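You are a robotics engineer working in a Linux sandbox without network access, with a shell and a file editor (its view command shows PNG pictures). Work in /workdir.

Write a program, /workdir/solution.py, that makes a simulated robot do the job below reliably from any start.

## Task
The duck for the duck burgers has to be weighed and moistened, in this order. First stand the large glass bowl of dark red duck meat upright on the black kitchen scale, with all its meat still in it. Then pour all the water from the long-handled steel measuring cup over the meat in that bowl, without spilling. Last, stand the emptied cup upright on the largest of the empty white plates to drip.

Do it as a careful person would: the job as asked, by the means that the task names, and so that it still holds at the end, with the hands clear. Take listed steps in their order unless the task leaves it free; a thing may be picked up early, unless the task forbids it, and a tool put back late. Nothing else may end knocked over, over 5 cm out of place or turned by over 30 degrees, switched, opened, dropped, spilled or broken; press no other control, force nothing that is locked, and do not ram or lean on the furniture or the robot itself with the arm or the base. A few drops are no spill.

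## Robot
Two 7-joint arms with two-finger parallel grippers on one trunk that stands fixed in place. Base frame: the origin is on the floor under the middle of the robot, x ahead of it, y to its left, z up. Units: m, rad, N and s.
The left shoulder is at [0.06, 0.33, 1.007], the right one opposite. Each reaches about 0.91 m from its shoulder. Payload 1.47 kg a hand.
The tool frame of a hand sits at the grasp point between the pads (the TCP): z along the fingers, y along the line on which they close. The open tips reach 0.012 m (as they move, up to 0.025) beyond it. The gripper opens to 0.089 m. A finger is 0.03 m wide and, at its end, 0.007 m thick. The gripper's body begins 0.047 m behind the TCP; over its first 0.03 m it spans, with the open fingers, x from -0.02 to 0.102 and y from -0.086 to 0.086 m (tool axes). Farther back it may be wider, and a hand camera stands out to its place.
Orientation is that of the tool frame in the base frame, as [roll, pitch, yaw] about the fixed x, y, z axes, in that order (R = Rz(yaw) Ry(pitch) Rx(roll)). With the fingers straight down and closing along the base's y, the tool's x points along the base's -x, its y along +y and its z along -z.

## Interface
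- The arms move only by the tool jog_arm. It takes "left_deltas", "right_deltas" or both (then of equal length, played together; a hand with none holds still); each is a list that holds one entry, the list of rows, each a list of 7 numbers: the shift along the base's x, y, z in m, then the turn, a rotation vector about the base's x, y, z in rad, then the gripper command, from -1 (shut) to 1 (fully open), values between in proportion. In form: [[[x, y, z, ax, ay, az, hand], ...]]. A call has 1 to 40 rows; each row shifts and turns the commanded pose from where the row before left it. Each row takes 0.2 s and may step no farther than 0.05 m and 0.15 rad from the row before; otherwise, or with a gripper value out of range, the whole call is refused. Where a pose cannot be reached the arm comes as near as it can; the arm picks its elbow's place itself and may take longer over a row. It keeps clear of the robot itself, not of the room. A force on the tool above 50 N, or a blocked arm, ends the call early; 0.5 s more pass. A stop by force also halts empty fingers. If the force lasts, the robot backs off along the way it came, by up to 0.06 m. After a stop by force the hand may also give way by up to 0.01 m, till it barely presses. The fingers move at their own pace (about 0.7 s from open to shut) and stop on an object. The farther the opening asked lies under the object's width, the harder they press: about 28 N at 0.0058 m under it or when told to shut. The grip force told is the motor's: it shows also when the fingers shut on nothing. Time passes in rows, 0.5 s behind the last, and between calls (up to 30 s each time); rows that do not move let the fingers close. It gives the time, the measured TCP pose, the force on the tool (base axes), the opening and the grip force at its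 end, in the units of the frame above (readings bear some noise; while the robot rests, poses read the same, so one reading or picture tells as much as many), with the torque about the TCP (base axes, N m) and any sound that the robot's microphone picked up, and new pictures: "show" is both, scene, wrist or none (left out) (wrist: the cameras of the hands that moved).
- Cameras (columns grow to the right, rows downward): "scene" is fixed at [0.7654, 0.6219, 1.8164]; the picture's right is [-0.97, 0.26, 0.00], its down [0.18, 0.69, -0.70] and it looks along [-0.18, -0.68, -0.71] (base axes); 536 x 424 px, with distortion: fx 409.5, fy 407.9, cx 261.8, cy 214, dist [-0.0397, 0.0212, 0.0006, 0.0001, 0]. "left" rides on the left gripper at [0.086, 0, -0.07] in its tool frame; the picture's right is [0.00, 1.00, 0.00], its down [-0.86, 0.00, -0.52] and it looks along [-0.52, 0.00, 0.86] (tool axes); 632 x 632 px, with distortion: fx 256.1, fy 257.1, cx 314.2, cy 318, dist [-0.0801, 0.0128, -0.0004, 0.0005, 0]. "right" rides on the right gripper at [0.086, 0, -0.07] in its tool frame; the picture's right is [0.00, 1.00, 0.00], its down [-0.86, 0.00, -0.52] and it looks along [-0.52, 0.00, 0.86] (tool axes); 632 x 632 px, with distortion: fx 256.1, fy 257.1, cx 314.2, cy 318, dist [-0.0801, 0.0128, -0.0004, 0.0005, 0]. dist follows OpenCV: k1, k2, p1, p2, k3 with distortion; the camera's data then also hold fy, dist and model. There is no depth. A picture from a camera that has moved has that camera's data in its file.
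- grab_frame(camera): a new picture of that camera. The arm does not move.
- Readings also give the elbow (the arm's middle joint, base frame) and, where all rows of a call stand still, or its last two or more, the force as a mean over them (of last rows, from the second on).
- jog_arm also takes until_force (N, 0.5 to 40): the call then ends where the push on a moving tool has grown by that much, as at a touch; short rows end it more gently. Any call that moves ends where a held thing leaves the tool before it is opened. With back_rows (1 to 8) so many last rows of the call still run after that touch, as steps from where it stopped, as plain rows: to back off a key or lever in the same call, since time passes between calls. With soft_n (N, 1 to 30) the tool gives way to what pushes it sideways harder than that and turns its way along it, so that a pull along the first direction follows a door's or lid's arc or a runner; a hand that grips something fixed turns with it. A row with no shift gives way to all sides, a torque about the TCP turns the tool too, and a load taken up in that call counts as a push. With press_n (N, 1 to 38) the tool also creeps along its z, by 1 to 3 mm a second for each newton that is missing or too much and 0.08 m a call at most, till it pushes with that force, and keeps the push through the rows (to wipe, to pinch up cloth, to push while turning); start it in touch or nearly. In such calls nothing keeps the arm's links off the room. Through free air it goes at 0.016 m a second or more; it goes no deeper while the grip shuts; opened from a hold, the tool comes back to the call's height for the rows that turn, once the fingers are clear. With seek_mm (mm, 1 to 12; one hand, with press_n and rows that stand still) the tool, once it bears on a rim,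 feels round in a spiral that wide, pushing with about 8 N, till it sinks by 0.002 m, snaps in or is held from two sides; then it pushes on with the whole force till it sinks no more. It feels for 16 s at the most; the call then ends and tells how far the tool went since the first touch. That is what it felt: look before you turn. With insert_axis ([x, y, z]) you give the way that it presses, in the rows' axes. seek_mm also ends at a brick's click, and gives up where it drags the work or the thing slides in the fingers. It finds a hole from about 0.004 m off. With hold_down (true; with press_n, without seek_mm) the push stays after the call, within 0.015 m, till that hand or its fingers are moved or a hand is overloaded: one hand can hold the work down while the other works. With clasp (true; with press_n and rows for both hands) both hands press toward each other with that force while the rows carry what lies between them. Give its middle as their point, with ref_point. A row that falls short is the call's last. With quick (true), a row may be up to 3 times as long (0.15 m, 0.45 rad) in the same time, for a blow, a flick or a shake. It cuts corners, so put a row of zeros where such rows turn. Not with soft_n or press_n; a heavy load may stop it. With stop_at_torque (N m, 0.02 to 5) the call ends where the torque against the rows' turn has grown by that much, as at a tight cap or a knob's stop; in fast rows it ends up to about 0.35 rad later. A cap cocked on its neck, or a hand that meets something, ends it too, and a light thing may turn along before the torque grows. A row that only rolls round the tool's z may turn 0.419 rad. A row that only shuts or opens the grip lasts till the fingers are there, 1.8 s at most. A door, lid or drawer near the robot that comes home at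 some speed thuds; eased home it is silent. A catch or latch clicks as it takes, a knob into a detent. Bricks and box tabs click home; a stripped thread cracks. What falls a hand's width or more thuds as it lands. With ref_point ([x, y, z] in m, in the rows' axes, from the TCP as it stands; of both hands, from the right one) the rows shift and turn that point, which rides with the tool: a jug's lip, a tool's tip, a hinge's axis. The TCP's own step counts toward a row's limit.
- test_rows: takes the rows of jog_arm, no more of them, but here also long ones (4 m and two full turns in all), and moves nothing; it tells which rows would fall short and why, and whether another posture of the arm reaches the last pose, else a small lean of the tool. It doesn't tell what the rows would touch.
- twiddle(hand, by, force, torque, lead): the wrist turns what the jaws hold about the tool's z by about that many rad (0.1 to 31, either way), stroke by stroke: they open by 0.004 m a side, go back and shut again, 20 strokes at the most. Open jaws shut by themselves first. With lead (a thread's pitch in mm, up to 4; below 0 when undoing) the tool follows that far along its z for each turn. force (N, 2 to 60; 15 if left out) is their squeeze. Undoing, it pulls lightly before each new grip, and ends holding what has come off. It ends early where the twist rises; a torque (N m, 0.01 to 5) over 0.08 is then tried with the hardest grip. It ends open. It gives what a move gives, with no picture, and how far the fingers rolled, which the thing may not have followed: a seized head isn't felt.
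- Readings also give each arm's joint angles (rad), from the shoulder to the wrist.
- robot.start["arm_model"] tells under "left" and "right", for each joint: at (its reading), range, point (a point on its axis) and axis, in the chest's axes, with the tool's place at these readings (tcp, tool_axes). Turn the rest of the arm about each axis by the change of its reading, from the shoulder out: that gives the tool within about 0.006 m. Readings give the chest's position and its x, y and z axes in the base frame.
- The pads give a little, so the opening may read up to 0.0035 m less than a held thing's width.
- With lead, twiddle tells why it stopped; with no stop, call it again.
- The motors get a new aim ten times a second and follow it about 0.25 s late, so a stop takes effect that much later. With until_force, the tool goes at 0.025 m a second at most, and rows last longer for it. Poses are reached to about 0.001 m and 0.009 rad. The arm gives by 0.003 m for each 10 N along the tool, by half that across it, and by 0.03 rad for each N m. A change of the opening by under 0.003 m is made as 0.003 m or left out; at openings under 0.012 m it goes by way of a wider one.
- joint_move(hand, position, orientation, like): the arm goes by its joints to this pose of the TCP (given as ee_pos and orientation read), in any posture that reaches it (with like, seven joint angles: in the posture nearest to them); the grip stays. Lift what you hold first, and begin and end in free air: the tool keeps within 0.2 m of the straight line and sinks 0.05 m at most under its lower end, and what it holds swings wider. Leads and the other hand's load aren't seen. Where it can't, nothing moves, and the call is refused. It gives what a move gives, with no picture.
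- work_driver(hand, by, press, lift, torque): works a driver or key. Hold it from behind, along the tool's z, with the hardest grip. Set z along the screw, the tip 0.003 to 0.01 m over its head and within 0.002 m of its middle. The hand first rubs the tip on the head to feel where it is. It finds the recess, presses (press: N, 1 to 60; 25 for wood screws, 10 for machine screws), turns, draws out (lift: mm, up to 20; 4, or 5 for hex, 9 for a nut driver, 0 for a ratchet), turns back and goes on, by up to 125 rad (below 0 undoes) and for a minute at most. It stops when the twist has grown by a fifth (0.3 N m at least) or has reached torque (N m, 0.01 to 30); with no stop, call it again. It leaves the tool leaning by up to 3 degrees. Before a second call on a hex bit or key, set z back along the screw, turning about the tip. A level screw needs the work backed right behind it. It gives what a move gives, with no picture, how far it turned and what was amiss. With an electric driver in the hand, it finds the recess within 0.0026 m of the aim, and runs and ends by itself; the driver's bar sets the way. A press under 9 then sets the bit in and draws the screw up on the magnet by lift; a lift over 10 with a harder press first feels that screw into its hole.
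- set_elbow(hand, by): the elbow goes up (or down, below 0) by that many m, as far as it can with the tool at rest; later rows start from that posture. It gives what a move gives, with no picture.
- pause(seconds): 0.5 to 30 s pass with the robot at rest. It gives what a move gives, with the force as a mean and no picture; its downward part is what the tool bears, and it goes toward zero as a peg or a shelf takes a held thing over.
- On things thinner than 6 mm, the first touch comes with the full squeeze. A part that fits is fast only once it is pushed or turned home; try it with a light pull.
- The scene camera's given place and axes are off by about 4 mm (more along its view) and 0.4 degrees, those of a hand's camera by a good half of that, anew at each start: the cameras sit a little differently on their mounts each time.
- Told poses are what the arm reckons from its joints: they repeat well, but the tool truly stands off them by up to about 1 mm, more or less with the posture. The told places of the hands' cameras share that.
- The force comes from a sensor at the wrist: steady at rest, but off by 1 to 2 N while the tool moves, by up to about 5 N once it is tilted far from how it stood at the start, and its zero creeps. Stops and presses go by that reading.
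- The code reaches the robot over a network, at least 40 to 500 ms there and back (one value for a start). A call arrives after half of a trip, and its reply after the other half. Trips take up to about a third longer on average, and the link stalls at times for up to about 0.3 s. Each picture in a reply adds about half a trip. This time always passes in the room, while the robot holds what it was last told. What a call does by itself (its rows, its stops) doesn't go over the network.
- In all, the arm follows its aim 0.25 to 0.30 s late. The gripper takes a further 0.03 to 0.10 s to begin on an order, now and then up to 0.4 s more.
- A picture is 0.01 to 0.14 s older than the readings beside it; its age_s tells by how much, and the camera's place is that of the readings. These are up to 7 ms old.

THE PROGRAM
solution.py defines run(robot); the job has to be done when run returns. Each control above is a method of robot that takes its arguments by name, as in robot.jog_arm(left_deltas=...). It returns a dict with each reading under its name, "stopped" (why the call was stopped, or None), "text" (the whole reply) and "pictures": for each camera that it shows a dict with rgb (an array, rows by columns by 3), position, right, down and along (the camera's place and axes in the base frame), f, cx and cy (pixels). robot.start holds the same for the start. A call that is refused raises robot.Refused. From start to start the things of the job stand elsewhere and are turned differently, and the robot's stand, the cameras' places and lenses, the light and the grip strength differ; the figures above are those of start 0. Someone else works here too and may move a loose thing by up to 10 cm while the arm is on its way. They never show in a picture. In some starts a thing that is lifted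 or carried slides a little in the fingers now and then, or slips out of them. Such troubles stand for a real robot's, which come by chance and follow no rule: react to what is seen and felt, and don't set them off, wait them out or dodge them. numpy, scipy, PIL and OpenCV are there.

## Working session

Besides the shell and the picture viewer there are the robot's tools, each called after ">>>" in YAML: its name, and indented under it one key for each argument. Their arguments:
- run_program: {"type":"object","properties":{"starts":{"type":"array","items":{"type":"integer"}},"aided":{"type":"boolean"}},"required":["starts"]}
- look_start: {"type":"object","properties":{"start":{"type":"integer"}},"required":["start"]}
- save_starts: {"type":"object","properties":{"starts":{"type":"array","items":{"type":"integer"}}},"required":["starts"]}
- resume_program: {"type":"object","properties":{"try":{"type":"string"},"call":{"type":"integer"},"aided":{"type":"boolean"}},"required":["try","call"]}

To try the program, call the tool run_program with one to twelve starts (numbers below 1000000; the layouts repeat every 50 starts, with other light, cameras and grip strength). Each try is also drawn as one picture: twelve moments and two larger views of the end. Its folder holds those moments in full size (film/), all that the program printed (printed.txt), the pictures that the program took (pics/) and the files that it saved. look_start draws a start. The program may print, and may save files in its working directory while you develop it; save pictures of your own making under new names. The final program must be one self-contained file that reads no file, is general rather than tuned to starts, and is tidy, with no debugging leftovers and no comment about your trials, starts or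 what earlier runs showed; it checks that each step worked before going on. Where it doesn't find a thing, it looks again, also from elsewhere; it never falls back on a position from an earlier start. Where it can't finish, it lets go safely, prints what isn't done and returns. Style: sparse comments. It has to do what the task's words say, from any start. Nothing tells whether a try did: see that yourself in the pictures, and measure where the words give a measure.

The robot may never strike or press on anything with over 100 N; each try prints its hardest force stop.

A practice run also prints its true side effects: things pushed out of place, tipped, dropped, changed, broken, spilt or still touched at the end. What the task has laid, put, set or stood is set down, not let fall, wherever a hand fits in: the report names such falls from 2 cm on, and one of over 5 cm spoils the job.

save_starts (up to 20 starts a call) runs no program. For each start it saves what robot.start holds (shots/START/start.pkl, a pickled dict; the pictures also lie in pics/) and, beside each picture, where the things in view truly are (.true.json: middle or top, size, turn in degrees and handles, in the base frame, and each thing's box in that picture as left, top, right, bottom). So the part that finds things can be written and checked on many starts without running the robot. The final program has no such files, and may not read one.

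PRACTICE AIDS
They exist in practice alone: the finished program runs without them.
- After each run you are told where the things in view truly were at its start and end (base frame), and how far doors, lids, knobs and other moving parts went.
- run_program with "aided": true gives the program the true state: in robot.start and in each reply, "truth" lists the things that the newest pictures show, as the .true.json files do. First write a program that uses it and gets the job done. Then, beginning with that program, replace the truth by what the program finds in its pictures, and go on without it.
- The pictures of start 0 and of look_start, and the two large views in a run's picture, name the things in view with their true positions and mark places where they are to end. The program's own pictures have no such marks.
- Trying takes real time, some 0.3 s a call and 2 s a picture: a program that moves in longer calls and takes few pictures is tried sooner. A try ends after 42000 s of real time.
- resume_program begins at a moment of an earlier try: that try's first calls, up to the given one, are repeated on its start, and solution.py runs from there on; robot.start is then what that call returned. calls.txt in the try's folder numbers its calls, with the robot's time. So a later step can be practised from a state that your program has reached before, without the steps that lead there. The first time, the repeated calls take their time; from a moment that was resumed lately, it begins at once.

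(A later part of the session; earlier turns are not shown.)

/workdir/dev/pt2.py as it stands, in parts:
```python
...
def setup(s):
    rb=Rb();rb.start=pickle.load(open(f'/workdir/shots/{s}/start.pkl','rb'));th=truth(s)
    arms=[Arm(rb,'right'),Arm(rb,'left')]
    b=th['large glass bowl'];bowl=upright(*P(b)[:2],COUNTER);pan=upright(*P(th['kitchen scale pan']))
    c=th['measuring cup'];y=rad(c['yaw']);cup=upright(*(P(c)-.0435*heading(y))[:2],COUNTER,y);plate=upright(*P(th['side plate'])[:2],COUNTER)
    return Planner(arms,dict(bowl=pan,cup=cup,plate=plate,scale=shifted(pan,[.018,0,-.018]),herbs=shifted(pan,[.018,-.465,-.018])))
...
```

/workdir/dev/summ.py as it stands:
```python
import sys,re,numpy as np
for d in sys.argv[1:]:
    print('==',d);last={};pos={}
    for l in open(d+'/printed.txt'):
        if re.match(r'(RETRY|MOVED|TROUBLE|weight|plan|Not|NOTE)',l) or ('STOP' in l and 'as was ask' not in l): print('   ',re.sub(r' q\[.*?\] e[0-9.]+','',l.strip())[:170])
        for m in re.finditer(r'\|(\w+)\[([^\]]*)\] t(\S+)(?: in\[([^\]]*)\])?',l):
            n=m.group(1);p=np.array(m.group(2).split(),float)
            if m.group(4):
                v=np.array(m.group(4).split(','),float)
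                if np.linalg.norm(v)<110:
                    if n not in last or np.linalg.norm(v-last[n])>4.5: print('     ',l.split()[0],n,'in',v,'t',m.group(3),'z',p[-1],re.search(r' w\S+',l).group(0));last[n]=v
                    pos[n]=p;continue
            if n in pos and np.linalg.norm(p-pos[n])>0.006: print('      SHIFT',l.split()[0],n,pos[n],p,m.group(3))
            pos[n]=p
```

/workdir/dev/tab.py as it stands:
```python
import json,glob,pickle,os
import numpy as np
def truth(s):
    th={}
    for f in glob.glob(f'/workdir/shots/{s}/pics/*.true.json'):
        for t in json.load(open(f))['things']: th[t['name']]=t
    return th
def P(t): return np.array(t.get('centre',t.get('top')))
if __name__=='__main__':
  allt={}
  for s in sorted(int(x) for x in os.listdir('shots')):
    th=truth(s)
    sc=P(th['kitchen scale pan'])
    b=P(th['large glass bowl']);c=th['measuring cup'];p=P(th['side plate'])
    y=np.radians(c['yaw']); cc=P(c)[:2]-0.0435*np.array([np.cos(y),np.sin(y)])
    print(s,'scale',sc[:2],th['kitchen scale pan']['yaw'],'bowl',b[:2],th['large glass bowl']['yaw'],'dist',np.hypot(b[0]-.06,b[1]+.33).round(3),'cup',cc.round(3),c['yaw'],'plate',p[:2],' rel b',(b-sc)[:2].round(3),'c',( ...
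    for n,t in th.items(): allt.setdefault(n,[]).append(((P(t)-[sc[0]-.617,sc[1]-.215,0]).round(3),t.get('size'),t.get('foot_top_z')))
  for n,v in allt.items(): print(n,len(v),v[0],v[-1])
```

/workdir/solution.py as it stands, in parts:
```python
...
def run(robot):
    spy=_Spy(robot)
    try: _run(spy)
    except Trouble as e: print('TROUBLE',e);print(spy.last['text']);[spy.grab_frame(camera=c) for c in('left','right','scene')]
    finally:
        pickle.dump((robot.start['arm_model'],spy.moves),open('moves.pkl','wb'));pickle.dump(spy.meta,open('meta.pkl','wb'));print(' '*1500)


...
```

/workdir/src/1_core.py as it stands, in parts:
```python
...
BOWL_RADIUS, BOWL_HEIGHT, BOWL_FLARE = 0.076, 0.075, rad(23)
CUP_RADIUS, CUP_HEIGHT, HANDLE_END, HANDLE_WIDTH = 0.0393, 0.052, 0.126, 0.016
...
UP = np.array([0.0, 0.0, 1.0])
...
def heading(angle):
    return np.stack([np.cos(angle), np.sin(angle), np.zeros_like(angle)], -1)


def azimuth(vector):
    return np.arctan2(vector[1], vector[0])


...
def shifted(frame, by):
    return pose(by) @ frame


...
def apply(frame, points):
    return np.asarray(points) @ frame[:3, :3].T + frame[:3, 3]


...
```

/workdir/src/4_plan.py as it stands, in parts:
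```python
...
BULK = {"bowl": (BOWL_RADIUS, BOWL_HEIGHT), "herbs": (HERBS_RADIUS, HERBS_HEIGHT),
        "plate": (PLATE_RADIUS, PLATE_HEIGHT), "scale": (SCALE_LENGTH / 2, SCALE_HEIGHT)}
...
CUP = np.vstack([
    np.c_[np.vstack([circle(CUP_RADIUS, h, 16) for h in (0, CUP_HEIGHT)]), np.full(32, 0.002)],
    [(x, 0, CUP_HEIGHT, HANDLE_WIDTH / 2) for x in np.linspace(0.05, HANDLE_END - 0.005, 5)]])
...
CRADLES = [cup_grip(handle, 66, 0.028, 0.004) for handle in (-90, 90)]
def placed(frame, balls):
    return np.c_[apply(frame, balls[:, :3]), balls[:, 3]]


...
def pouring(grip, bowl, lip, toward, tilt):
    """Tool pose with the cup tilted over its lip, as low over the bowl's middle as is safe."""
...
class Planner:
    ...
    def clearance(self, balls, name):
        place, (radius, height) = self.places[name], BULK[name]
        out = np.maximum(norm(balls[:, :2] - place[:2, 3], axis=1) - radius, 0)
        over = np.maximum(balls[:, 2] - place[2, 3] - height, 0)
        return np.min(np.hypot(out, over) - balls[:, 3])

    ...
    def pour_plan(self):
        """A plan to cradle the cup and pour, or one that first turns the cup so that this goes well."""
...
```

>>> run_program:
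  starts: [15,25,35,39,46,49]
  aided: true

```text
start 15: the program ran to its end; ended at 247 s after 145 calls; force stops 0; side effects: none; picture: runs/025_start15/film.png
truly, at the start (base frame, m): large glass bowl middle [0.92, -0.269, 0.968], turned 90.0 degrees; kitchen scale pan top [0.617, 0.215, 0.948], turned 90.0 degrees; measuring cup middle [0.613, -0.025, 0.956], turned -134.0 degrees; side plate top [0.843, -0.012, 0.936], turned 5.0 degrees; tomato ketchup bottle flip lid middle [0.565, 0.39, 1.13], turned to -0.0 degrees (shut 0.0, open 150.0); tomato ketchup bottle middle [0.565, 0.39, 1.028], turned 90.0 degrees; kitchen scale middle [0.635, 0.215, 0.939], turned 90.0 degrees; mild mustard bottle middle [0.56, 0.49, 1.022], turned 90.0 degrees
truly, at the end (base frame, m): large glass bowl middle [0.622, 0.217, 0.986], turned 124.0 degrees; kitchen scale pan top [0.617, 0.215, 0.948], turned 90.0 degrees; measuring cup middle [0.86, -0.049, 0.962], turned -68.0 degrees; side plate top [0.843, -0.012, 0.936], turned 5.0 degrees; tomato ketchup bottle flip lid middle [0.565, 0.39, 1.13], turned to -0.0 degrees (shut 0.0, open 150.0); duck meat piece middle [0.593, 0.199, 0.991]; tomato ketchup bottle middle [0.565, 0.39, 1.028], turned 90.0 degrees; duck meat piece middle [0.652, 0.235, 0.989]; duck meat piece middle [0.621, 0.217, 0.966]; kitchen scale middle [0.635, 0.215, 0.939], turned 90.0 degrees; kitchen scale tare button middle [0.721, 0.27, 0.949], slid to -0.0 (shut 0.0, open 0.002); mild mustard bottle middle [0.56, 0.49, 1.022], turned 90.0 degrees; bun heel middle [0.83, 0.255, 0.938]; salt shaker middle [0.56, 0.59, 0.974], turned 90.0 degrees
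truly, parts that move: tomato ketchup bottle flip lid turns from 0 (shut) to 150 (open) degrees: -0 at the start, -0 to -0 on the way, -0 at the end; scoop thumb lever turns from 0 (shut) to 12 (open) degrees: -0 at the start, -0 to -0 on the way, -0 at the end; kitchen scale tare button slides from 0 (shut) to 2 (open) mm: -0 at the start, -0 to -0 on the way, -0 at the end
w0.0888 g0.1 f[-1.0 -0.5 0.5] |cup[0.86 -0.049 0.962] t0
  238.5 jog_a l p[0.804 0.008 1.043] q[0.6 0.7 -0.2 1.3 0.3 0.3 -0.2] e1.20 w0.0888 g0.0 f[-1.0 -0.6 0.3]
  240.1 jog_a l p[0.759 0.028 1.117] q[0.6 0.5 -0.3 1.4 0.3 0.4 -0.2] e1.25 w0.0888 g0.1 f[-0.8 -0.7 0.4]
  pic 46 left g/advance/rest_cup/inspect
  see cup 0.92 [0.847, -0.01, 0.928] yaw-68 err[4, -1]
  see cup 0.92 [0.847, -0.01, 0.928] yaw-67 err[4, -1]
  pic 47 left g/advance/rest_cup/glance
  see plate 0.95 [0.844, -0.011, 0.93] yaw0 err[1, 1]
  244.2 jog_a l p[0.531 0.237 1.127] q[0.6 -0.6 -0.4 2.5 -0.5 0.4 0.4] e1.28 w0.0888 g0.1 f[-0.3 -0.6 0.5]
  pic 48 left g/advance/inspect_bowl/inspect
  see bowl 0.87 [0.624, 0.218, 0.947] yaw0 err[2, 1]
  meat 854
  pic 49 left g/advance/glance
  see cup 0.93 [0.855, -0.016, 0.926] yaw-68 err[12, -8]
  247.0 jog_a l p[0.532 0.237 1.23] q[0.6 -0.6 -0.3 2.2 -0.4 0.7 0.3] e1.28 w0.0888 g0.1 f[-0.4 -0.7 0.4]
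The bowl is on the scale, the water is poured and the cup is on the plate.

start 25: the program ran to its end; ended at 269 s after 143 calls; force stops 0; side effects: none; picture: runs/025_start25/film.png
truly, at the start (base frame, m): large glass bowl middle [0.77, -0.219, 0.968], turned 90.0 degrees; kitchen scale pan top [0.467, 0.265, 0.948], turned 90.0 degrees; measuring cup middle [0.463, -0.024, 0.956], turned 94.0 degrees; side plate top [0.631, 0.016, 0.936], turned -174.0 degrees; half burger wrapper middle [0.536, -0.679, 0.947], its own corners [[0.534, -0.664, 0.934], [0.544, -0.667, 0.936], [0.548, -0.711, 0.93], [0.542, -0.713, 0.93]], 39% lying open; beef burger half middle [0.539, -0.704, 0.948]; beef burger half middle [0.54, -0.738, 0.948]; half burger wrapper middle [0.541, -0.764, 0.946], its own corners [[0.54, -0.782, 0.93], [0.536, -0.778, 0.93], [0.533, -0.729, 0.93], [0.537, -0.728, 0.93]], 41% lying open; tomato ketchup bottle flip lid middle [0.415, 0.44, 1.13], turned to -0.0 degrees (shut 0.0, open 150.0); kitchen scale middle [0.485, 0.265, 0.939], turned 90.0 degrees; processor start key middle [0.725, -0.599, 1.044], slid to -0.0 (shut 0.0, open 0.002); processor pulse key middle [0.743, -0.629, 1.044], slid to -0.0 (shut 0.0, open 0.002); tomato ketchup bottle middle [0.415, 0.44, 1.028], turned 90.0 degrees; processor stop key middle [0.761, -0.659, 1.044], slid to -0.0 (shut 0.0, open 0.002)
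truly, at the end (base frame, m): large glass bowl middle [0.472, 0.264, 0.986], turned 171.0 degrees; kitchen scale pan top [0.467, 0.265, 0.948], turned 90.0 degrees; measuring cup middle [0.646, -0.026, 0.962], turned -72.0 degrees; side plate top [0.631, 0.016, 0.936], turned -175.0 degrees; tomato ketchup bottle flip lid middle [0.415, 0.44, 1.13], turned to -0.0 degrees (shut 0.0, open 150.0); duck meat piece middle [0.47, 0.23, 0.991]; duck meat piece middle [0.48, 0.298, 0.989]; tomato ketchup bottle middle [0.415, 0.44, 1.028], turned 90.0 degrees; duck meat piece middle [0.473, 0.263, 0.966]; kitchen scale middle [0.485, 0.265, 0.939], turned 90.0 degrees; kitchen scale tare button middle [0.571, 0.32, 0.949], slid to -0.0 (shut 0.0, open 0.002); mild mustard bottle middle [0.41, 0.54, 1.022], turned 90.0 degrees; bun heel middle [0.68, 0.304, 0.938]; processor start key middle [0.725, -0.599, 1.044], slid to -0.0 (shut 0.0, open 0.002); half burger wrapper middle [0.536, -0.679, 0.947], its own corners [[0.534, -0.664, 0.934], [0.544, -0.667, 0.936], [0.548, -0.711, 0.93], [0.542, -0.713, 0.93]], 39% lying open
truly, parts that move: tomato ketchup bottle flip lid turns from 0 (shut) to 150 (open) degrees: -0 at the start, -0 to -0 on the way, -0 at the end; processor start key slides from 0 (shut) to 2 (open) mm: -0 at the start, -0 to -0 on the way, -0 at the end; processor pulse key slides from 0 (shut) to 2 (open) mm: -0 at the start, -0 to -0 on the way, -0 at the end; processor stop key slides from 0 (shut) to 2 (open) mm: -0 at the start, -0 to -0 on the way, -0 at the end; scoop thumb lever turns from 0 (shut) to 12 (open) degrees: -0 at the start, -0 to -0 on the way, -0 at the end; kitchen scale tare button slides from 0 (shut) to 2 (open) mm: -0 at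 the start, -0 to -0 on the way, -0 at the end
0.4 0.6 0.1 1.2 -0.1 1.2 0.1] e1.22 w0.0888 g0.1 f[0.2 0.0 0.0]
  259.5 jog_a l p[0.63 0.016 1.055] q[0.4 0.6 0.1 1.0 -0.1 1.5 0.0] e1.22 w0.0888 g0.1 f[0.2 0.0 0.0]
  262.4 jog_a l p[0.551 0.06 1.112] q[0.4 -0.2 0.1 2.3 0.1 0.2 -0.1] e1.30 w0.0888 g0.0 f[0.2 0.8 0.6]
  pic 46 left g/advance/rest_cup/inspect
  see cup 0.92 [0.637, 0.011, 0.931] yaw-71 err[5, -4]
  see cup 0.92 [0.637, 0.011, 0.931] yaw-72 err[5, -4]
  pic 47 left g/advance/rest_cup/glance
  see plate 0.94 [0.634, 0.013, 0.932] yaw0 err[3, -3]
  266.4 jog_a l p[0.379 0.281 1.128] q[0.2 -1.2 -0.0 2.8 -0.0 0.7 0.0] e1.16 w0.0888 g0.1 f[0.2 -0.5 0.7]
  pic 48 left g/advance/inspect_bowl/inspect
  see bowl 0.89 [0.474, 0.262, 0.949] yaw0 err[2, -2]
  meat 949
  pic 49 left g/advance/glance
  see cup 1.02 [0.645, 0.003, 0.927] yaw-72 err[13, -12]
  269.3 jog_a l p[0.379 0.281 1.23] q[0.2 -1.1 -0.0 2.5 -0.0 0.9 0.0] e1.19 w0.0888 g0.0 f[0.4 -0.4 0.6]
The bowl is on the scale, the water is poured and the cup is on the plate.

start 35: the program ran to its end; ended at 274 s after 155 calls; force stops 0; side effects: none; picture: runs/025_start35/film.png
truly, at the start (base frame, m): large glass bowl middle [0.92, -0.319, 0.968], turned 90.0 degrees; kitchen scale pan top [0.617, 0.165, 0.948], turned 90.0 degrees; measuring cup middle [0.662, -0.073, 0.956], turned 115.0 degrees; side plate top [0.85, 0.01, 0.936], turned 90.0 degrees; tomato ketchup bottle flip lid middle [0.565, 0.34, 1.13], turned to -0.0 degrees (shut 0.0, open 150.0)
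truly, at the end (base frame, m): large glass bowl middle [0.623, 0.164, 0.986], turned 149.0 degrees; kitchen scale pan top [0.617, 0.165, 0.948], turned 90.0 degrees; measuring cup middle [0.818, 0.032, 0.962], turned 147.0 degrees; side plate top [0.85, 0.01, 0.936], turned 90.0 degrees; tomato ketchup bottle flip lid middle [0.565, 0.34, 1.13], turned to -0.0 degrees (shut 0.0, open 150.0); duck meat piece middle [0.611, 0.131, 0.991]; tomato ketchup bottle middle [0.565, 0.34, 1.028], turned 90.0 degrees; duck meat piece middle [0.645, 0.191, 0.99]; duck meat piece middle [0.628, 0.162, 0.966]; kitchen scale middle [0.635, 0.165, 0.939], turned 90.0 degrees; kitchen scale tare button middle [0.721, 0.22, 0.949], slid to -0.0 (shut 0.0, open 0.002); mild mustard bottle middle [0.56, 0.44, 1.022], turned 90.0 degrees; bun heel middle [0.83, 0.204, 0.938]
truly, parts that move: tomato ketchup bottle flip lid turns from 0 (shut) to 150 (open) degrees: -0 at the start, -0 to -0 on the way, -0 at the end; scoop thumb lever turns from 0 (shut) to 12 (open) degrees: -0 at the start, -0 to -0 on the way, -0 at the end; kitchen scale tare button slides from 0 (shut) to 2 (open) mm: -0 at the start, -0 to -0 on the way, -0 at the end
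 q[0.5 1.0 -0.2 0.8 0.2 0.6 -0.1] e1.11 w0.0888 g0.0 f[-0.2 0.6 0.5]
  265.7 jog_a l p[0.814 0.024 1.049] q[0.5 0.8 -0.2 1.1 0.2 0.6 -0.1] e1.18 w0.0888 g0.0 f[-0.9 0.2 0.5]
  267.3 jog_a l p[0.762 0.045 1.115] q[0.5 0.4 -0.2 1.5 0.2 0.4 -0.1] e1.25 w0.0888 g0.1 f[-0.2 0.2 0.3]
  pic 46 left g/advance/rest_cup/inspect
  see cup 0.95 [0.856, 0.01, 0.932] yaw147 err[1, 2]
  see cup 0.95 [0.856, 0.01, 0.932] yaw147 err[1, 2]
  pic 47 left g/advance/rest_cup/glance
  see plate 0.93 [0.851, 0.012, 0.932] yaw0 err[1, 2]
  271.2 jog_a l p[0.534 0.189 1.127] q[0.5 -0.5 -0.2 2.4 -0.3 0.3 0.2] e1.29 w0.0888 g0.1 f[-0.4 0.3 0.4]
  pic 48 left g/advance/inspect_bowl/inspect
  see bowl 0.94 [0.623, 0.166, 0.95] yaw0 err[0, 2]
  meat 951
  pic 49 left g/advance/glance
  see cup 0.95 [0.863, 0.006, 0.929] yaw147 err[8, -2]
  273.9 jog_a l p[0.535 0.19 1.23] q[0.6 -0.5 -0.2 2.2 -0.2 0.6 0.2] e1.29 w0.0888 g0.0 f[-0.4 0.6 0.4]
The bowl is on the scale, the water is poured and the cup is on the plate.

start 39: the program ran to its end; ended at 257 s after 142 calls; force stops 0; side effects: none; picture: runs/025_start39/film.png
truly, at the start (base frame, m): large glass bowl middle [0.77, -0.219, 0.968], turned 90.0 degrees; kitchen scale pan top [0.467, 0.265, 0.948], turned 90.0 degrees; measuring cup middle [0.469, 0.087, 0.956], turned 179.0 degrees; side plate top [0.7, 0.11, 0.936], turned 90.0 degrees; tomato ketchup bottle flip lid middle [0.415, 0.44, 1.13], turned to -0.0 degrees (shut 0.0, open 150.0); kitchen scale middle [0.485, 0.265, 0.939], turned 90.0 degrees; half burger wrapper middle [0.536, -0.679, 0.947], its own corners [[0.534, -0.664, 0.934], [0.544, -0.667, 0.936], [0.548, -0.711, 0.93], [0.542, -0.713, 0.93]], 39% lying open; beef burger half middle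 [0.539, -0.704, 0.948]; tomato ketchup bottle middle [0.415, 0.44, 1.028], turned 90.0 degrees; beef burger half middle [0.54, -0.738, 0.948]; half burger wrapper middle [0.541, -0.764, 0.946], its own corners [[0.54, -0.782, 0.93], [0.536, -0.778, 0.93], [0.533, -0.729, 0.93], [0.537, -0.728, 0.93]], 41% lying open; kitchen scale tare button middle [0.571, 0.32, 0.949], slid to -0.0 (shut 0.0, open 0.002); processor start key middle [0.725, -0.599, 1.044], slid to -0.0 (shut 0.0, open 0.002); processor pulse key middle [0.743, -0.629, 1.044], slid to -0.0 (shut 0.0, open 0.002); portion scoop middle [0.629, -0.344, 0.942], turned 97.0 degrees; scoop thumb lever middle [0.594, -0.318, 0.949], turned to -0.0 degrees (shut 0.0, open 12.0)
truly, at the end (base frame, m): large glass bowl middle [0.467, 0.27, 0.986], turned 171.0 degrees; kitchen scale pan top [0.467, 0.265, 0.948], turned 90.0 degrees; measuring cup middle [0.721, 0.073, 0.962], turned -64.0 degrees; side plate top [0.7, 0.11, 0.936], turned 90.0 degrees; tomato ketchup bottle flip lid middle [0.415, 0.44, 1.13], turned to -0.0 degrees (shut 0.0, open 150.0); duck meat piece middle [0.461, 0.237, 0.991]; duck meat piece middle [0.474, 0.304, 0.989]; tomato ketchup bottle middle [0.415, 0.44, 1.028], turned 90.0 degrees; duck meat piece middle [0.466, 0.27, 0.966]; kitchen scale middle [0.485, 0.265, 0.939], turned 90.0 degrees; kitchen scale tare button middle [0.571, 0.32, 0.949], slid to -0.0 (shut 0.0, open 0.002); mild mustard bottle middle [0.41, 0.54, 1.022], turned 90.0 degrees; bun heel middle [0.68, 0.304, 0.938]; salt shaker middle [0.41, 0.64, 0.974], turned 90.0 degrees; processor start key middle [0.725, -0.599, 1.044], slid to -0.0 (shut 0.0, open 0.002); half burger wrapper middle [0.536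, -0.679, 0.947], its own corners [[0.534, -0.664, 0.934], [0.544, -0.667, 0.936], [0.548, -0.711, 0.93], [0.542, -0.713, 0.93]], 39% lying open
truly, parts that move: tomato ketchup bottle flip lid turns from 0 (shut) to 150 (open) degrees: -0 at the start, -0 to -0 on the way, -0 at the end; kitchen scale tare button slides from 0 (shut) to 2 (open) mm: -0 at the start, -0 to -0 on the way, -0 at the end; processor start key slides from 0 (shut) to 2 (open) mm: -0 at the start, -0 to -0 on the way, -0 at the end; processor pulse key slides from 0 (shut) to 2 (open) mm: -0 at the start, -0 to -0 on the way, -0 at the end; scoop thumb lever turns from 0 (shut) to 12 (open) degrees: -0 at the start, -0 to -0 on the way, -0 at the end; processor stop key slides from 0 (shut) to 2 (open) mm: -0 at the start, -0 to -0 on the way, -0 at the end
e1.25 w0.0888 g0.1 f[-0.1 -0.1 -0.2] |cup[0.721 0.073 0.962] t0
  248.0 jog_a l p[0.676 0.12 1.052] q[0.5 0.3 -0.1 1.6 0.1 0.8 -0.0] e1.28 w0.0888 g0.1 f[0.0 -0.2 -0.1]
  250.0 jog_a l p[0.61 0.141 1.115] q[0.5 -0.2 -0.1 2.2 -0.1 0.2 0.1] e1.31 w0.0888 g0.1 f[-0.1 -0.2 0.2]
  pic 45 left g/advance/rest_cup/inspect
  see cup 0.92 [0.704, 0.112, 0.927] yaw-63 err[2, 0]
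  see cup 0.92 [0.704, 0.112, 0.926] yaw-63 err[2, 0]
  pic 46 left g/advance/rest_cup/glance
  see plate 0.90 [0.7, 0.111, 0.926] yaw0 err[0, 1]
  253.9 jog_a l p[0.373 0.283 1.127] q[0.3 -1.3 -0.1 2.8 -0.2 0.7 0.1] e1.15 w0.0888 g0.1 f[-0.1 -0.3 -0.1]
  pic 47 left g/advance/inspect_bowl/inspect
  see bowl 0.89 [0.467, 0.272, 0.943] yaw0 err[0, 2]
  meat 904
  pic 48 left g/advance/glance
  see cup 1.01 [0.706, 0.11, 0.927] yaw-66 err[4, -2]
  256.9 jog_a l p[0.373 0.283 1.23] q[0.3 -1.1 -0.1 2.5 -0.2 0.9 0.1] e1.18 w0.0888 g0.0 f[-0.3 -0.2 0.0]
The bowl is on the scale, the water is poured and the cup is on the plate.

start 46: the program ran to its end; ended at 318 s after 173 calls; force stops 0; side effects: none; picture: runs/025_start46/film.png
truly, at the start (base frame, m): large glass bowl middle [0.77, -0.219, 0.968], turned 90.0 degrees; kitchen scale pan top [0.467, 0.265, 0.948], turned 90.0 degrees; measuring cup middle [0.479, 0.059, 0.956], turned 40.0 degrees; side plate top [0.7, 0.11, 0.936], turned 90.0 degrees; tomato ketchup bottle flip lid middle [0.415, 0.44, 1.13], turned to -0.0 degrees (shut 0.0, open 150.0); kitchen scale middle [0.485, 0.265, 0.939], turned 90.0 degrees; half burger wrapper middle [0.536, -0.679, 0.947], its own corners [[0.534, -0.664, 0.934], [0.544, -0.667, 0.936], [0.548, -0.711, 0.93], [0.542, -0.713, 0.93]], 39% lying open; tomato ketchup bottle middle [0.415, 0.44, 1.028], turned 90.0 degrees; beef burger half middle [0.539, -0.704, 0.948]
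truly, at the end (base frame, m): large glass bowl middle [0.469, 0.268, 0.986], turned 168.0 degrees; kitchen scale pan top [0.467, 0.265, 0.948], turned 90.0 degrees; measuring cup middle [0.723, 0.071, 0.962], turned -59.0 degrees; side plate top [0.7, 0.11, 0.936], turned 90.0 degrees; tomato ketchup bottle flip lid middle [0.415, 0.44, 1.13], turned to -0.0 degrees (shut 0.0, open 150.0); duck meat piece middle [0.461, 0.235, 0.991]; duck meat piece middle [0.477, 0.301, 0.989]; tomato ketchup bottle middle [0.415, 0.44, 1.028], turned 90.0 degrees; duck meat piece middle [0.468, 0.268, 0.966]; kitchen scale middle [0.485, 0.265, 0.939], turned 90.0 degrees; kitchen scale tare button middle [0.571, 0.32, 0.949], slid to -0.0 (shut 0.0, open 0.002); mild mustard bottle middle [0.41, 0.54, 1.022], turned 90.0 degrees; bun heel middle [0.68, 0.304, 0.938]; processor start key middle [0.725, -0.599, 1.044], slid to -0.0 (shut 0.0, open 0.002); half burger wrapper middle [0.536, -0.679, 0.947], its own corners [[0.534, -0.664, 0.934], [0.544, -0.667, 0.936], [0.548, -0.711, 0.93], [0.542, -0.713, 0.93]], 39% lying open
truly, parts that move: tomato ketchup bottle flip lid turns from 0 (shut) to 150 (open) degrees: -0 at the start, -0 to -0 on the way, -0 at the end; scoop thumb lever turns from 0 (shut) to 12 (open) degrees: -0 at the start, -0 to -0 on the way, -0 at the end; kitchen scale tare button slides from 0 (shut) to 2 (open) mm: -0 at the start, -0 to -0 on the way, -0 at the end; processor start key slides from 0 (shut) to 2 (open) mm: -0 at the start, -0 to -0 on the way, -0 at the end
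.2 1.7 0.1 0.6 -0.1] e1.25 w0.0888 g0.1 f[-0.3 -0.4 1.2]
  308.9 jog_a l p[0.675 0.116 1.051] q[0.5 0.3 -0.2 1.6 0.1 0.8 -0.0] e1.28 w0.0888 g0.1 f[-0.4 -0.8 1.4]
  310.9 jog_a l p[0.612 0.138 1.116] q[0.5 -0.2 -0.2 2.2 -0.1 0.2 0.1] e1.30 w0.0888 g0.0 f[-1.2 -0.6 2.3]
  pic 55 left g/advance/rest_cup/inspect
  see cup 0.93 [0.705, 0.104, 0.928] yaw-59 err[4, -4]
  see cup 0.93 [0.705, 0.104, 0.929] yaw-59 err[4, -4]
  pic 56 left g/advance/rest_cup/glance
  see plate 0.90 [0.701, 0.108, 0.93] yaw0 err[1, -2]
  315.0 jog_a l p[0.375 0.281 1.127] q[0.3 -1.3 -0.1 2.8 -0.3 0.7 0.2] e1.15 w0.0888 g0.1 f[-1.0 -0.9 2.5]
  pic 57 left g/advance/inspect_bowl/inspect
  see bowl 0.89 [0.47, 0.266, 0.947] yaw0 err[1, -2]
  meat 932
  pic 58 left g/advance/glance
  see cup 1.04 [0.713, 0.099, 0.927] yaw-61 err[12, -9]
  317.9 jog_a l p[0.375 0.281 1.23] q[0.3 -1.1 -0.1 2.5 -0.2 0.9 0.2] e1.18 w0.0888 g0.1 f[-0.8 -0.3 2.3]
The bowl is on the scale, the water is poured and the cup is on the plate.

start 49: the program ran to its end; ended at 218 s after 122 calls; force stops 0; side effects: none; picture: runs/025_start49/film.png
truly, at the start (base frame, m): large glass bowl middle [0.92, -0.269, 0.968], turned 90.0 degrees; kitchen scale pan top [0.617, 0.215, 0.948], turned 90.0 degrees; measuring cup middle [0.604, -0.048, 0.956], turned -113.0 degrees; side plate top [0.84, 0.007, 0.936], turned -95.0 degrees; tomato ketchup bottle flip lid middle [0.565, 0.39, 1.13], turned to -0.0 degrees (shut 0.0, open 150.0); tomato ketchup bottle middle [0.565, 0.39, 1.028], turned 90.0 degrees; kitchen scale middle [0.635, 0.215, 0.939], turned 90.0 degrees
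truly, at the end (base frame, m): large glass bowl middle [0.623, 0.213, 0.986], turned 144.0 degrees; kitchen scale pan top [0.617, 0.215, 0.948], turned 90.0 degrees; measuring cup middle [0.859, -0.032, 0.962], turned -62.0 degrees; side plate top [0.84, 0.007, 0.936], turned -95.0 degrees; tomato ketchup bottle flip lid middle [0.565, 0.39, 1.13], turned to -0.0 degrees (shut 0.0, open 150.0); duck meat piece middle [0.604, 0.185, 0.991]; duck meat piece middle [0.645, 0.24, 0.989]; tomato ketchup bottle middle [0.565, 0.39, 1.028], turned 90.0 degrees; duck meat piece middle [0.623, 0.214, 0.966]; kitchen scale middle [0.635, 0.215, 0.939], turned 90.0 degrees; kitchen scale tare button middle [0.721, 0.27, 0.949], slid to -0.0 (shut 0.0, open 0.002); mild mustard bottle middle [0.56, 0.49, 1.022], turned 90.0 degrees; bun heel middle [0.83, 0.254, 0.938]; salt shaker middle [0.56, 0.59, 0.974], turned 90.0 degrees
truly, parts that move: tomato ketchup bottle flip lid turns from 0 (shut) to 150 (open) degrees: -0 at the start, -0 to -0 on the way, -0 at the end; scoop thumb lever turns from 0 (shut) to 12 (open) degrees: -0 at the start, -0 to -0 on the way, -0 at the end; kitchen scale tare button slides from 0 (shut) to 2 (open) mm: -0 at the start, -0 to -0 on the way, -0 at the end
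.0 -0.0 0.9 0.0 0.5 -0.0] e1.13 w0.0888 g0.2 f[0.4 -0.7 0.6]
  209.1 jog_a l p[0.801 0.02 1.046] q[0.4 0.7 -0.0 1.2 0.0 0.5 -0.0] e1.20 w0.0888 g0.0 f[0.5 -0.4 0.5]
  210.8 jog_a l p[0.752 0.041 1.115] q[0.4 0.4 -0.0 1.5 0.0 0.4 -0.0] e1.26 w0.0888 g0.1 f[0.2 -0.5 0.4]
  pic 39 left g/advance/rest_cup/inspect
  see cup 0.95 [0.843, 0.003, 0.927] yaw-63 err[4, -3]
  see cup 0.95 [0.843, 0.003, 0.928] yaw-63 err[4, -3]
  pic 40 left g/advance/rest_cup/glance
  see plate 0.93 [0.842, 0.005, 0.928] yaw0 err[2, -2]
  214.8 jog_a l p[0.536 0.234 1.128] q[0.3 -0.5 -0.1 2.5 -0.2 0.3 0.1] e1.29 w0.0888 g0.1 f[0.4 -0.6 0.2]
  pic 41 left g/advance/inspect_bowl/inspect
  see bowl 0.90 [0.626, 0.211, 0.945] yaw0 err[3, -2]
  meat 894
  pic 42 left g/advance/glance
  see cup 1.01 [0.848, -0.001, 0.926] yaw-64 err[9, -7]
  217.7 jog_a l p[0.537 0.233 1.23] q[0.3 -0.5 -0.1 2.2 -0.1 0.6 0.1] e1.29 w0.0888 g0.1 f[0.5 -0.5 0.4]
The bowl is on the scale, the water is poured and the cup is on the plate.
```

```bash
cd /workdir && sed -i "s/print(' '\*1500)/print(' '*2000)/" dev/log_tail.py; grep -n "print(' '" dev/log_tail.py | cut -c1-220; rm -rf old/src_cradle1; cp -r src old/src_cradle1; python3 dev/summ.py runs/025_*
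```

```text
50:        pickle.dump((robot.start['arm_model'],spy.moves),open('moves.pkl','wb'));pickle.dump(spy.meta,open('meta.pkl','wb'));print(' '*2000)
== runs/025_start15
    plan bowl right c1.4 az8 lean54 z0.991 h-8 >44
      43.3 bowl in [-37. -54.  30.] t 1 z 0.968  w0.0096
    plan cup right c3.5 az8 lean25 z0.960 h-142 >64
      90.5 cup in [-33.  25. -10.] t 0 z 0.956  w0.0792
    plan cup right c1.6 az12 lean66 z0.954 h-90 lip135 to44
      125.7 cup in [ 4. 43.  3.] t 1 z 0.957  w0.0773
    plan cup left c1.7 az-38 lean50 z0.966 h-39 >-23
      219.6 cup in [13. 29. 33.] t 0 z 0.956  w0.0792
      227.8 cup in [ 8. 30. 30.] t 2 z 0.993  w0.0792
== runs/025_start25
    plan bowl right c0.5 az-28 lean47 z0.991 h28 >56
      42.3 bowl in [-30.  54.  37.] t 1 z 0.969  w0.0076
      46.5 bowl in [-34.  53.  41.] t 1 z 1.049  w0.0076
      52.1 bowl in [-39.  54.  41.] t 4 z 1.046  w0.0072
    plan cup right c4.7 az-49 lean5 z0.960 h142 >92
      100.2 cup in [-36. -26.   1.] t 0 z 0.956  w0.0796
    plan cup left c2.1 az-34 lean66 z0.954 h-90 lip135 to6
      149.4 cup in [ 4. 42.  2.] t 1 z 0.958  w0.0776
      189.1 cup in [14. 41.  6.] t 49 z 1.101  w0.0756
    NOTE slid
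      202.4 cup in [18. 42. 11.] t 2 z 1.107  w0.074
      SHIFT 212.1 cup [ 0.455 -0.109  0.964] [ 0.453 -0.109  0.956] 0
    plan cup left c0.1 az-77 lean5 z0.960 h-39 >-29
      239.7 cup in [29. 27.  6.] t 0 z 0.956  w0.0792
== runs/025_start35
    plan bowl right c1.2 az-13 lean54 z0.991 h13 >41
      41.8 bowl in [-36.  54.  31.] t 0 z 0.968  w0.0092
      51.3 bowl in [-39.  55.  37.] t 1 z 1.047  w0.0084
    plan cup left c5.0 az-28 lean25 z0.960 h142 >-16
      109.5 cup in [-31. -26. -10.] t 0 z 0.956  w0.0792
    plan cup right c1.9 az38 lean66 z0.954 h90 lip-152 to71
      152.1 cup in [  4. -42.   3.] t 0 z 0.976  w0.0773
      162.9 cup in [  8. -42.   6.] t 20 z 1.094  w0.0764
    plan cup left c2.4 az-46 lean43 z0.968 h167 >-22
      246.8 cup in [-38.  -8. -18.] t 0 z 0.956  w0.0792
== runs/025_start39
    plan bowl right c0.4 az-23 lean47 z0.991 h23 >56
      44.2 bowl in [-30.  55.  38.] t 0 z 0.968  w0.0081
    plan cup right c6.0 az13 lean5 z0.960 h167 >91
      99.2 cup in [-38. -10.   1.] t 0 z 0.975  w0.0792
    plan cup left c2.2 az-15 lean66 z0.954 h-90 lip135 to6
      143.7 cup in [ 4. 43.  4.] t 1 z 0.957  w0.0771
      149.1 cup in [ 0. 43.  1.] t 18 z 1.09  w0.0783
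    NOTE slid
      187.8 cup in [ 7. 41. -2.] t 19 z 1.117  w0.0765
      SHIFT 200.0 cup [0.496 0.016 0.966] [0.498 0.017 0.956] 0
    plan cup left c0.1 az-60 lean25 z0.960 h-39 >-19
      228.2 cup in [30. 28. 20.] t 0 z 0.956  w0.0792
== runs/025_start46
    plan bowl right c0.6 az-23 lean47 z0.991 h23 >56
      43.1 bowl in [-30.  55.  39.] t 1 z 0.988  w0.0079
    plan cup left c5.6 az26 lean5 z0.960 h13 >-121
      105.0 cup in [ 39. -11.   7.] t 0 z 0.956  w0.0797
    plan cup left c2.3 az-18 lean66 z0.954 h-90 lip135 to6
      143.4 cup in [ 4. 42.  3.] t 0 z 0.956  w0.0773
      145.0 cup in [ 0. 43.  0.] t 17 z 0.974  w0.078
    NOTE slid
    RETRY advance the cup slid in the fingers as it was lifted
      SHIFT 154.4 cup [ 0.429 -0.01   0.966] [ 0.434 -0.01   0.96 ] 3
    plan cup left c2.3 az-9 lean66 z0.954 h-90 lip135 to6
      187.1 cup in [ 4. 43.  3.] t 1 z 0.957  w0.0773
      212.5 cup in [10. 42.  2.] t 80 z 1.107  w0.0761
      SHIFT 266.3 cup [ 0.436 -0.01   0.956] [ 0.526 -0.004  0.956] 0
    RETRY advance the cup has been moved
    plan cup left c0.1 az-53 lean25 z0.960 h-39 >-19
      289.4 cup in [28. 27. 18.] t 0 z 0.956  w0.0792
== runs/025_start49
    plan bowl right c1.7 az-8 lean54 z0.991 h8 >44
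      41.6 bowl in [-37.  54.  30.] t 1 z 0.968  w0.0095
    plan cup right c1.6 az-23 lean66 z0.954 h-90 lip135 to44
      89.3 cup in [ 4. 42.  1.] t 2 z 0.958  w0.0776
    plan cup left c2.1 az-73 lean44 z0.966 h-39 >-22
      190.1 cup in [15. 27. 29.] t 0 z 0.956  w0.0792
```

View /workdir/runs/025_start46/film.png

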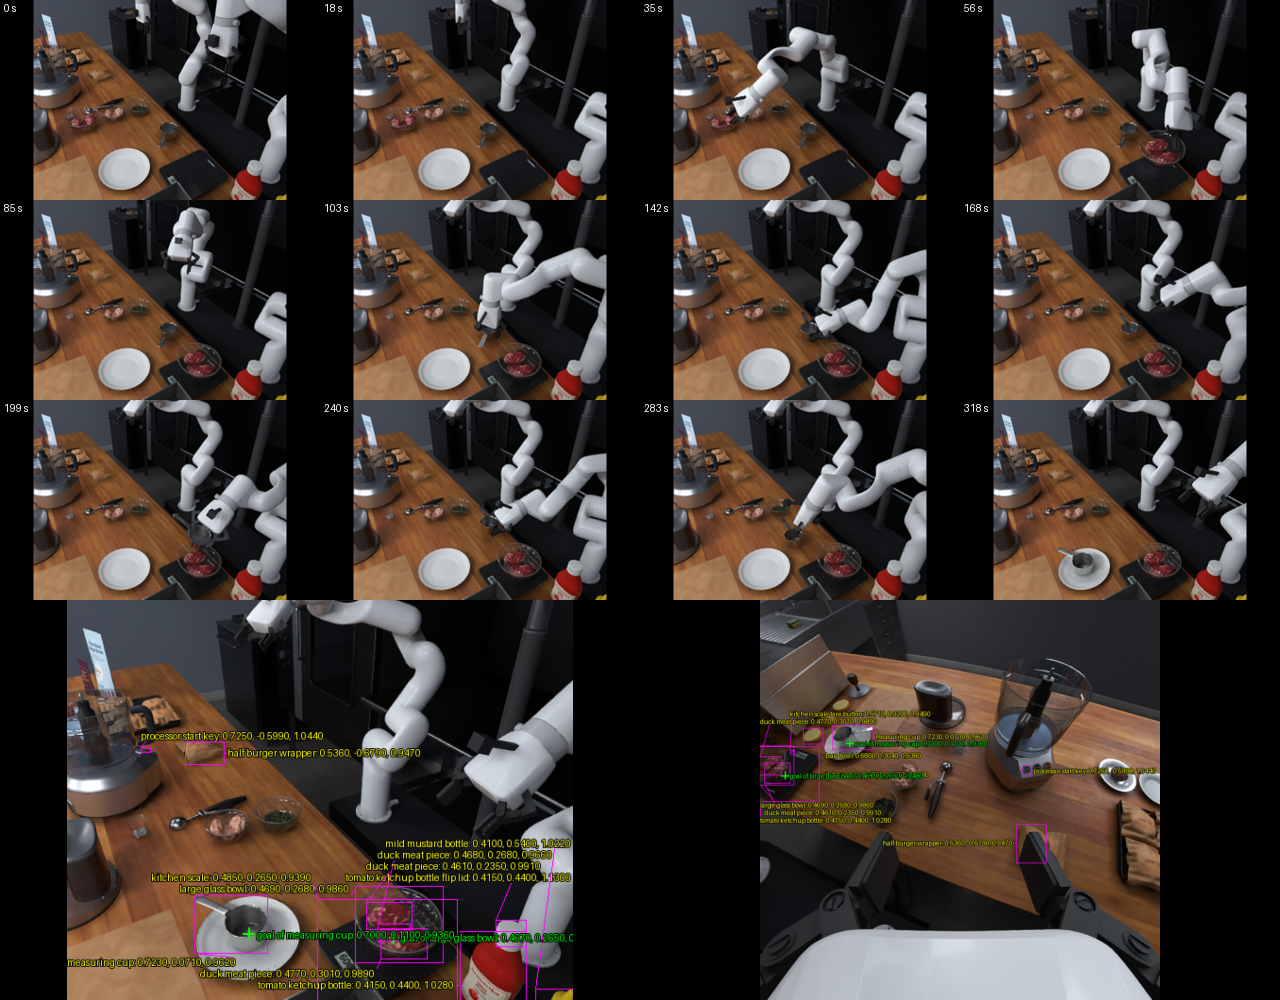

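```bash
cd /workdir && F='s/ q\[[^]]*\]//; s/ g[0-9.]+//; s/ f\[[^]]*\]//'; awk '$1+0>=250{f=1} $1+0>=275{f=0} f' runs/025_start46/printed.txt | grep -v '^  pic' | sed -E "$F" | cut -c1-170; echo; awk '$1+0>=145{f=1} $1+0>=162{f=0} f' runs/025_start46/printed.txt | grep -v '^  pic' | sed -E "$F" | cut -c1-150; echo; awk '$1+0>=149{f=1} $1+0>=218{f=0} f' runs/025_start25/printed.txt | grep -v '^  pic' | sed -E "$F" | cut -c1-150
```

```text
  252.2 jog_a l p[0.383 0.04 1.23] e1.21 w0.0888
  test every row is in reach
  254.9 jog_a l p[0.609 0.14 1.23] e1.30 w0.0888
  255.9 joint l p[0.609 0.14 1.23] e1.30 w0.0888
  257.7 jog_a l p[0.608 0.14 1.11] e1.30 w0.0888
  see plate 0.99 [0.701, 0.108, 0.93] yaw0 err[1, -2]
  260.9 jog_a l p[0.367 0.09 1.106] e1.23 w0.0888
  see cup 1.01 [0.444, 0.029, 0.926] yaw-102 err[-1, -3]
  see cup 1.01 [0.444, 0.029, 0.927] yaw-102 err[-1, -3]
  264.3 jog_a l p[0.436 0.049 1.09] e1.30 w0.0888
  see cup 1.05 [0.442, 0.03, 0.928] yaw-100 err[-3, -3]
  266.3 jog_a l p[0.432 0.049 1.03] e1.30 w0.0888 |cup[0.526 -0.004 0.956] t0
  see cup 1.00 [0.526, 0.036, 0.929] yaw-94 err[-5, -3]
RETRY advance the cup has been moved
  268.5 pause l p[0.432 0.049 1.03] e1.30 w0.0888 |cup[0.528 -0.004 0.956] t0
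  271.1 jog_a l p[0.42 0.07 1.115] e1.30 w0.0888
  274.1 jog_a l p[0.612 0.139 1.109] e1.30 w0.0888
  see plate 0.99 [0.7, 0.108, 0.931] yaw0 err[0, -2]

  145.0 jog_a l p[0.441 0.031 0.974] e1.24 w0.078 |cup[0.428 -0.01 0.974] t17 in[0, 43, 0]
  inhand cup 6mm 14deg
NOTE slid
RETRY advance the cup slid in the fingers as it was lifted
  147.0 pause l p[0.441 0.032 0.974] e1.24 w0.078
  148.2 jog_a l p[0.441 0.032 0.974] e1.24 w0.078
  149.3 pause l p[0.441 0.032 0.974] e1.24 w0.078
  151.5 jog_a l p[0.442 0.032 0.966] e1.23 w0.078 |cup[0.429 -0.01 0.967] t17 in[1, 43, 0] STOP stopped in row 8 (left hand): the force on the tool ch
  153.0 jog_a l p[0.441 0.032 0.966] e1.23 w0.078 |cup[0.429 -0.01 0.966] t17 in[0, 43, 0] STOP stopped in row 4 (left hand): the force on the tool ch
  154.4 jog_a l p[0.442 0.032 0.966] e1.23 w0.0888 |cup[0.434 -0.01 0.96] t3
  156.1 jog_a l p[0.442 0.032 0.961] e1.23 w0.0888 |cup[0.435 -0.009 0.956] t0 STOP stopped in row 5 (left hand): the force on the tool changed by as 
  158.7 jog_a l p[0.389 0.048 1.014] e1.22 w0.0888
  161.8 jog_a l p[0.389 0.049 1.23] e1.22 w0.0888
  test every row is in reach

  149.4 jog_a l p[0.463 -0.064 0.955] e1.21 w0.0776 |cup[0.443 -0.101 0.958] t1 in[4, 42, 2]
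  151.1 jog_a l p[0.463 -0.064 0.975] e1.23 w0.0776 |cup[0.442 -0.101 0.977] t2 in[3, 42, 2]
  inhand cup 4mm 2deg
  see bowl 0.00 [0.311, 0.106, 0.938] yaw0 err[-161, -158] MISS
  see bowl 0.82 [0.477, 0.256, 0.954] yaw0 err[5, -8]
  155.0 jog_a l p[0.463 -0.064 1.09] e1.28 w0.0776 |cup[0.442 -0.101 1.093] t2 in[4, 42, 2]
  160.2 jog_a l p[0.444 0.235 1.09] e1.21 w0.0772 |cup[0.452 0.194 1.092] t1 in[4, 42, 3]
  inhand cup 4mm 2deg
  163.0 jog_a l p[0.445 0.225 1.079] e1.24 w0.0772 |cup[0.461 0.188 1.091] t21 in[4, 42, 2]
  inhand cup 4mm 1deg
  see bowl 0.52 [0.478, 0.27, 0.94] yaw0 err[6, 6] MISS
  see bowl 0.81 [0.477, 0.256, 0.953] yaw0 err[5, -8]
  169.7 jog_a l p[0.467 0.22 1.078] e1.26 w0.0772 |cup[0.499 0.202 1.1] t50 in[4, 42, 3]
  inhand cup 4mm 1deg
  176.3 jog_a l p[0.487 0.236 1.08] e1.26 w0.0772 |cup[0.516 0.251 1.106] t81 in[4, 42, 3]
  inhand cup 4mm 1deg
  181.9 jog_a l p[0.478 0.259 1.08] e1.24 w0.0768 |cup[0.49 0.294 1.103] t110 in[7, 42, 3]
  inhand cup 7mm 0deg
  184.9 pause l p[0.478 0.259 1.08] e1.24 w0.0768
  189.1 jog_a l p[0.467 0.219 1.078] e1.26 w0.0756 |cup[0.504 0.211 1.101] t49 in[14, 41, 6]
  inhand cup 13mm 2deg
NOTE slid
  193.3 jog_a l p[0.434 0.237 1.083] e1.20 w0.0748 |cup[0.453 0.197 1.093] t2 in[16, 41, 8]
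  inhand cup 2mm 2deg
  195.2 pause l p[0.434 0.237 1.083] e1.20 w0.0748 |cup[0.454 0.196 1.094] t2 in[17, 42, 9]
  196.5 jog_a l p[0.435 0.237 1.095] e1.21 w0.0748 |cup[0.454 0.197 1.106] t2 in[17, 42, 9]
  197.8 jog_a l p[0.435 0.237 1.095] e1.20 w0.0748 |cup[0.453 0.196 1.106] t2 in[16, 42, 8]
  202.4 jog_a l p[0.464 -0.064 1.096] e1.29 w0.074 |cup[0.455 -0.109 1.107] t2 in[18, 42, 11]
  205.3 jog_a l p[0.463 -0.064 0.985] e1.24 w0.074 |cup[0.455 -0.108 0.997] t2 in[18, 41, 11]
  206.4 pause l p[0.463 -0.064 0.985] e1.24 w0.074
  210.7 jog_a l p[0.463 -0.064 0.952] e1.21 w0.074 |cup[0.455 -0.109 0.964] t3 in[18, 42, 11] STOP stopped in row 18 (left hand): the force on the too
  212.1 jog_a l p[0.463 -0.064 0.952] e1.21 w0.0888 |cup[0.453 -0.109 0.956] t0
  214.8 jog_a l p[0.417 -0.034 1.006] e1.25 w0.0888
```

```bash
cd /workdir && cat > dev/pt5.py <<'EOF'
import sys;sys.path.insert(0,'/workdir/dev')
from pt2 import *
pl=setup(0);grip=CRADLES[0];ah=azimuth(inv(grip)[:3,2]);b=pl.places['bowl']
for side in (45,62,75,90):
    lip=ah+rad(side)
    print(side,[round((apply(pouring(grip,b,lip,0.,rad(t))@grip,CUP_RADIUS*heading(lip)+CUP_HEIGHT*UP)[2]-b[2,3]-BOWL_HEIGHT)*1000) for t in (20,30,40,50,60,70,80,90,100,110)])
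EOF
OMP_NUM_THREADS=1 python3 dev/pt5.py
cat > dev/pt6.py <<'EOF'
import sys;sys.path.insert(0,'/workdir/dev')
from pt2 import *
def one(k):
    rng=np.random.default_rng(k);pl=setup(k%50);c0=pl.places['cup'];sc=pl.places['scale']
    while 1:
        d=rng.uniform(.06,.1)*heading(rng.uniform(0,7));c=shifted(c0,d);B=placed(c,CUP)
        if c[0,3]>sc[0,3]-.1 and min(pl.clearance(B,n) for n in BULK)>.005 and norm(c[:2,3]-sc[:2,3]-[.133,-.485])>.1: break
    pl.places['cup']=c;t=time.time();p=pl.pour_plan();o=f"{k} rel{(c[:2,3]-sc[:2,3]).round(2)} {p.cost:.1f} {time.time()-t:.0f}s"
    return o if p.cost>7 else ''
if __name__=='__main__':
    print([o for o in Pool(2).map(one,eval(sys.argv[1]),1) if o])
EOF
time OMP_NUM_THREADS=1 python3 dev/pt6.py "range(50)"
```

```text
45 [67, 57, 46, 39, 33, 28, 21, 14, 10, 8]
62 [68, 57, 46, 41, 38, 36, 34, 33, 31, 30]
75 [69, 57, 50, 51, 51, 51, 50, 48, 47, 44]
90 [67, 63, 60, 62, 63, 64, 64, 63, 61, 58]
['2 rel[-0.09 -0.21] 7.2 9s', '5 rel[-0.08 -0.19] 100.0 10s', '13 rel[ 0.05 -0.36] 12.4 12s', '19 rel[ 0.08 -0.22] 7.5 11s', '41 rel[ 0.09 -0.2 ] 7.8 7s']
real	3m10.142s
user	6m13.667s
sys	0m0.239s
```

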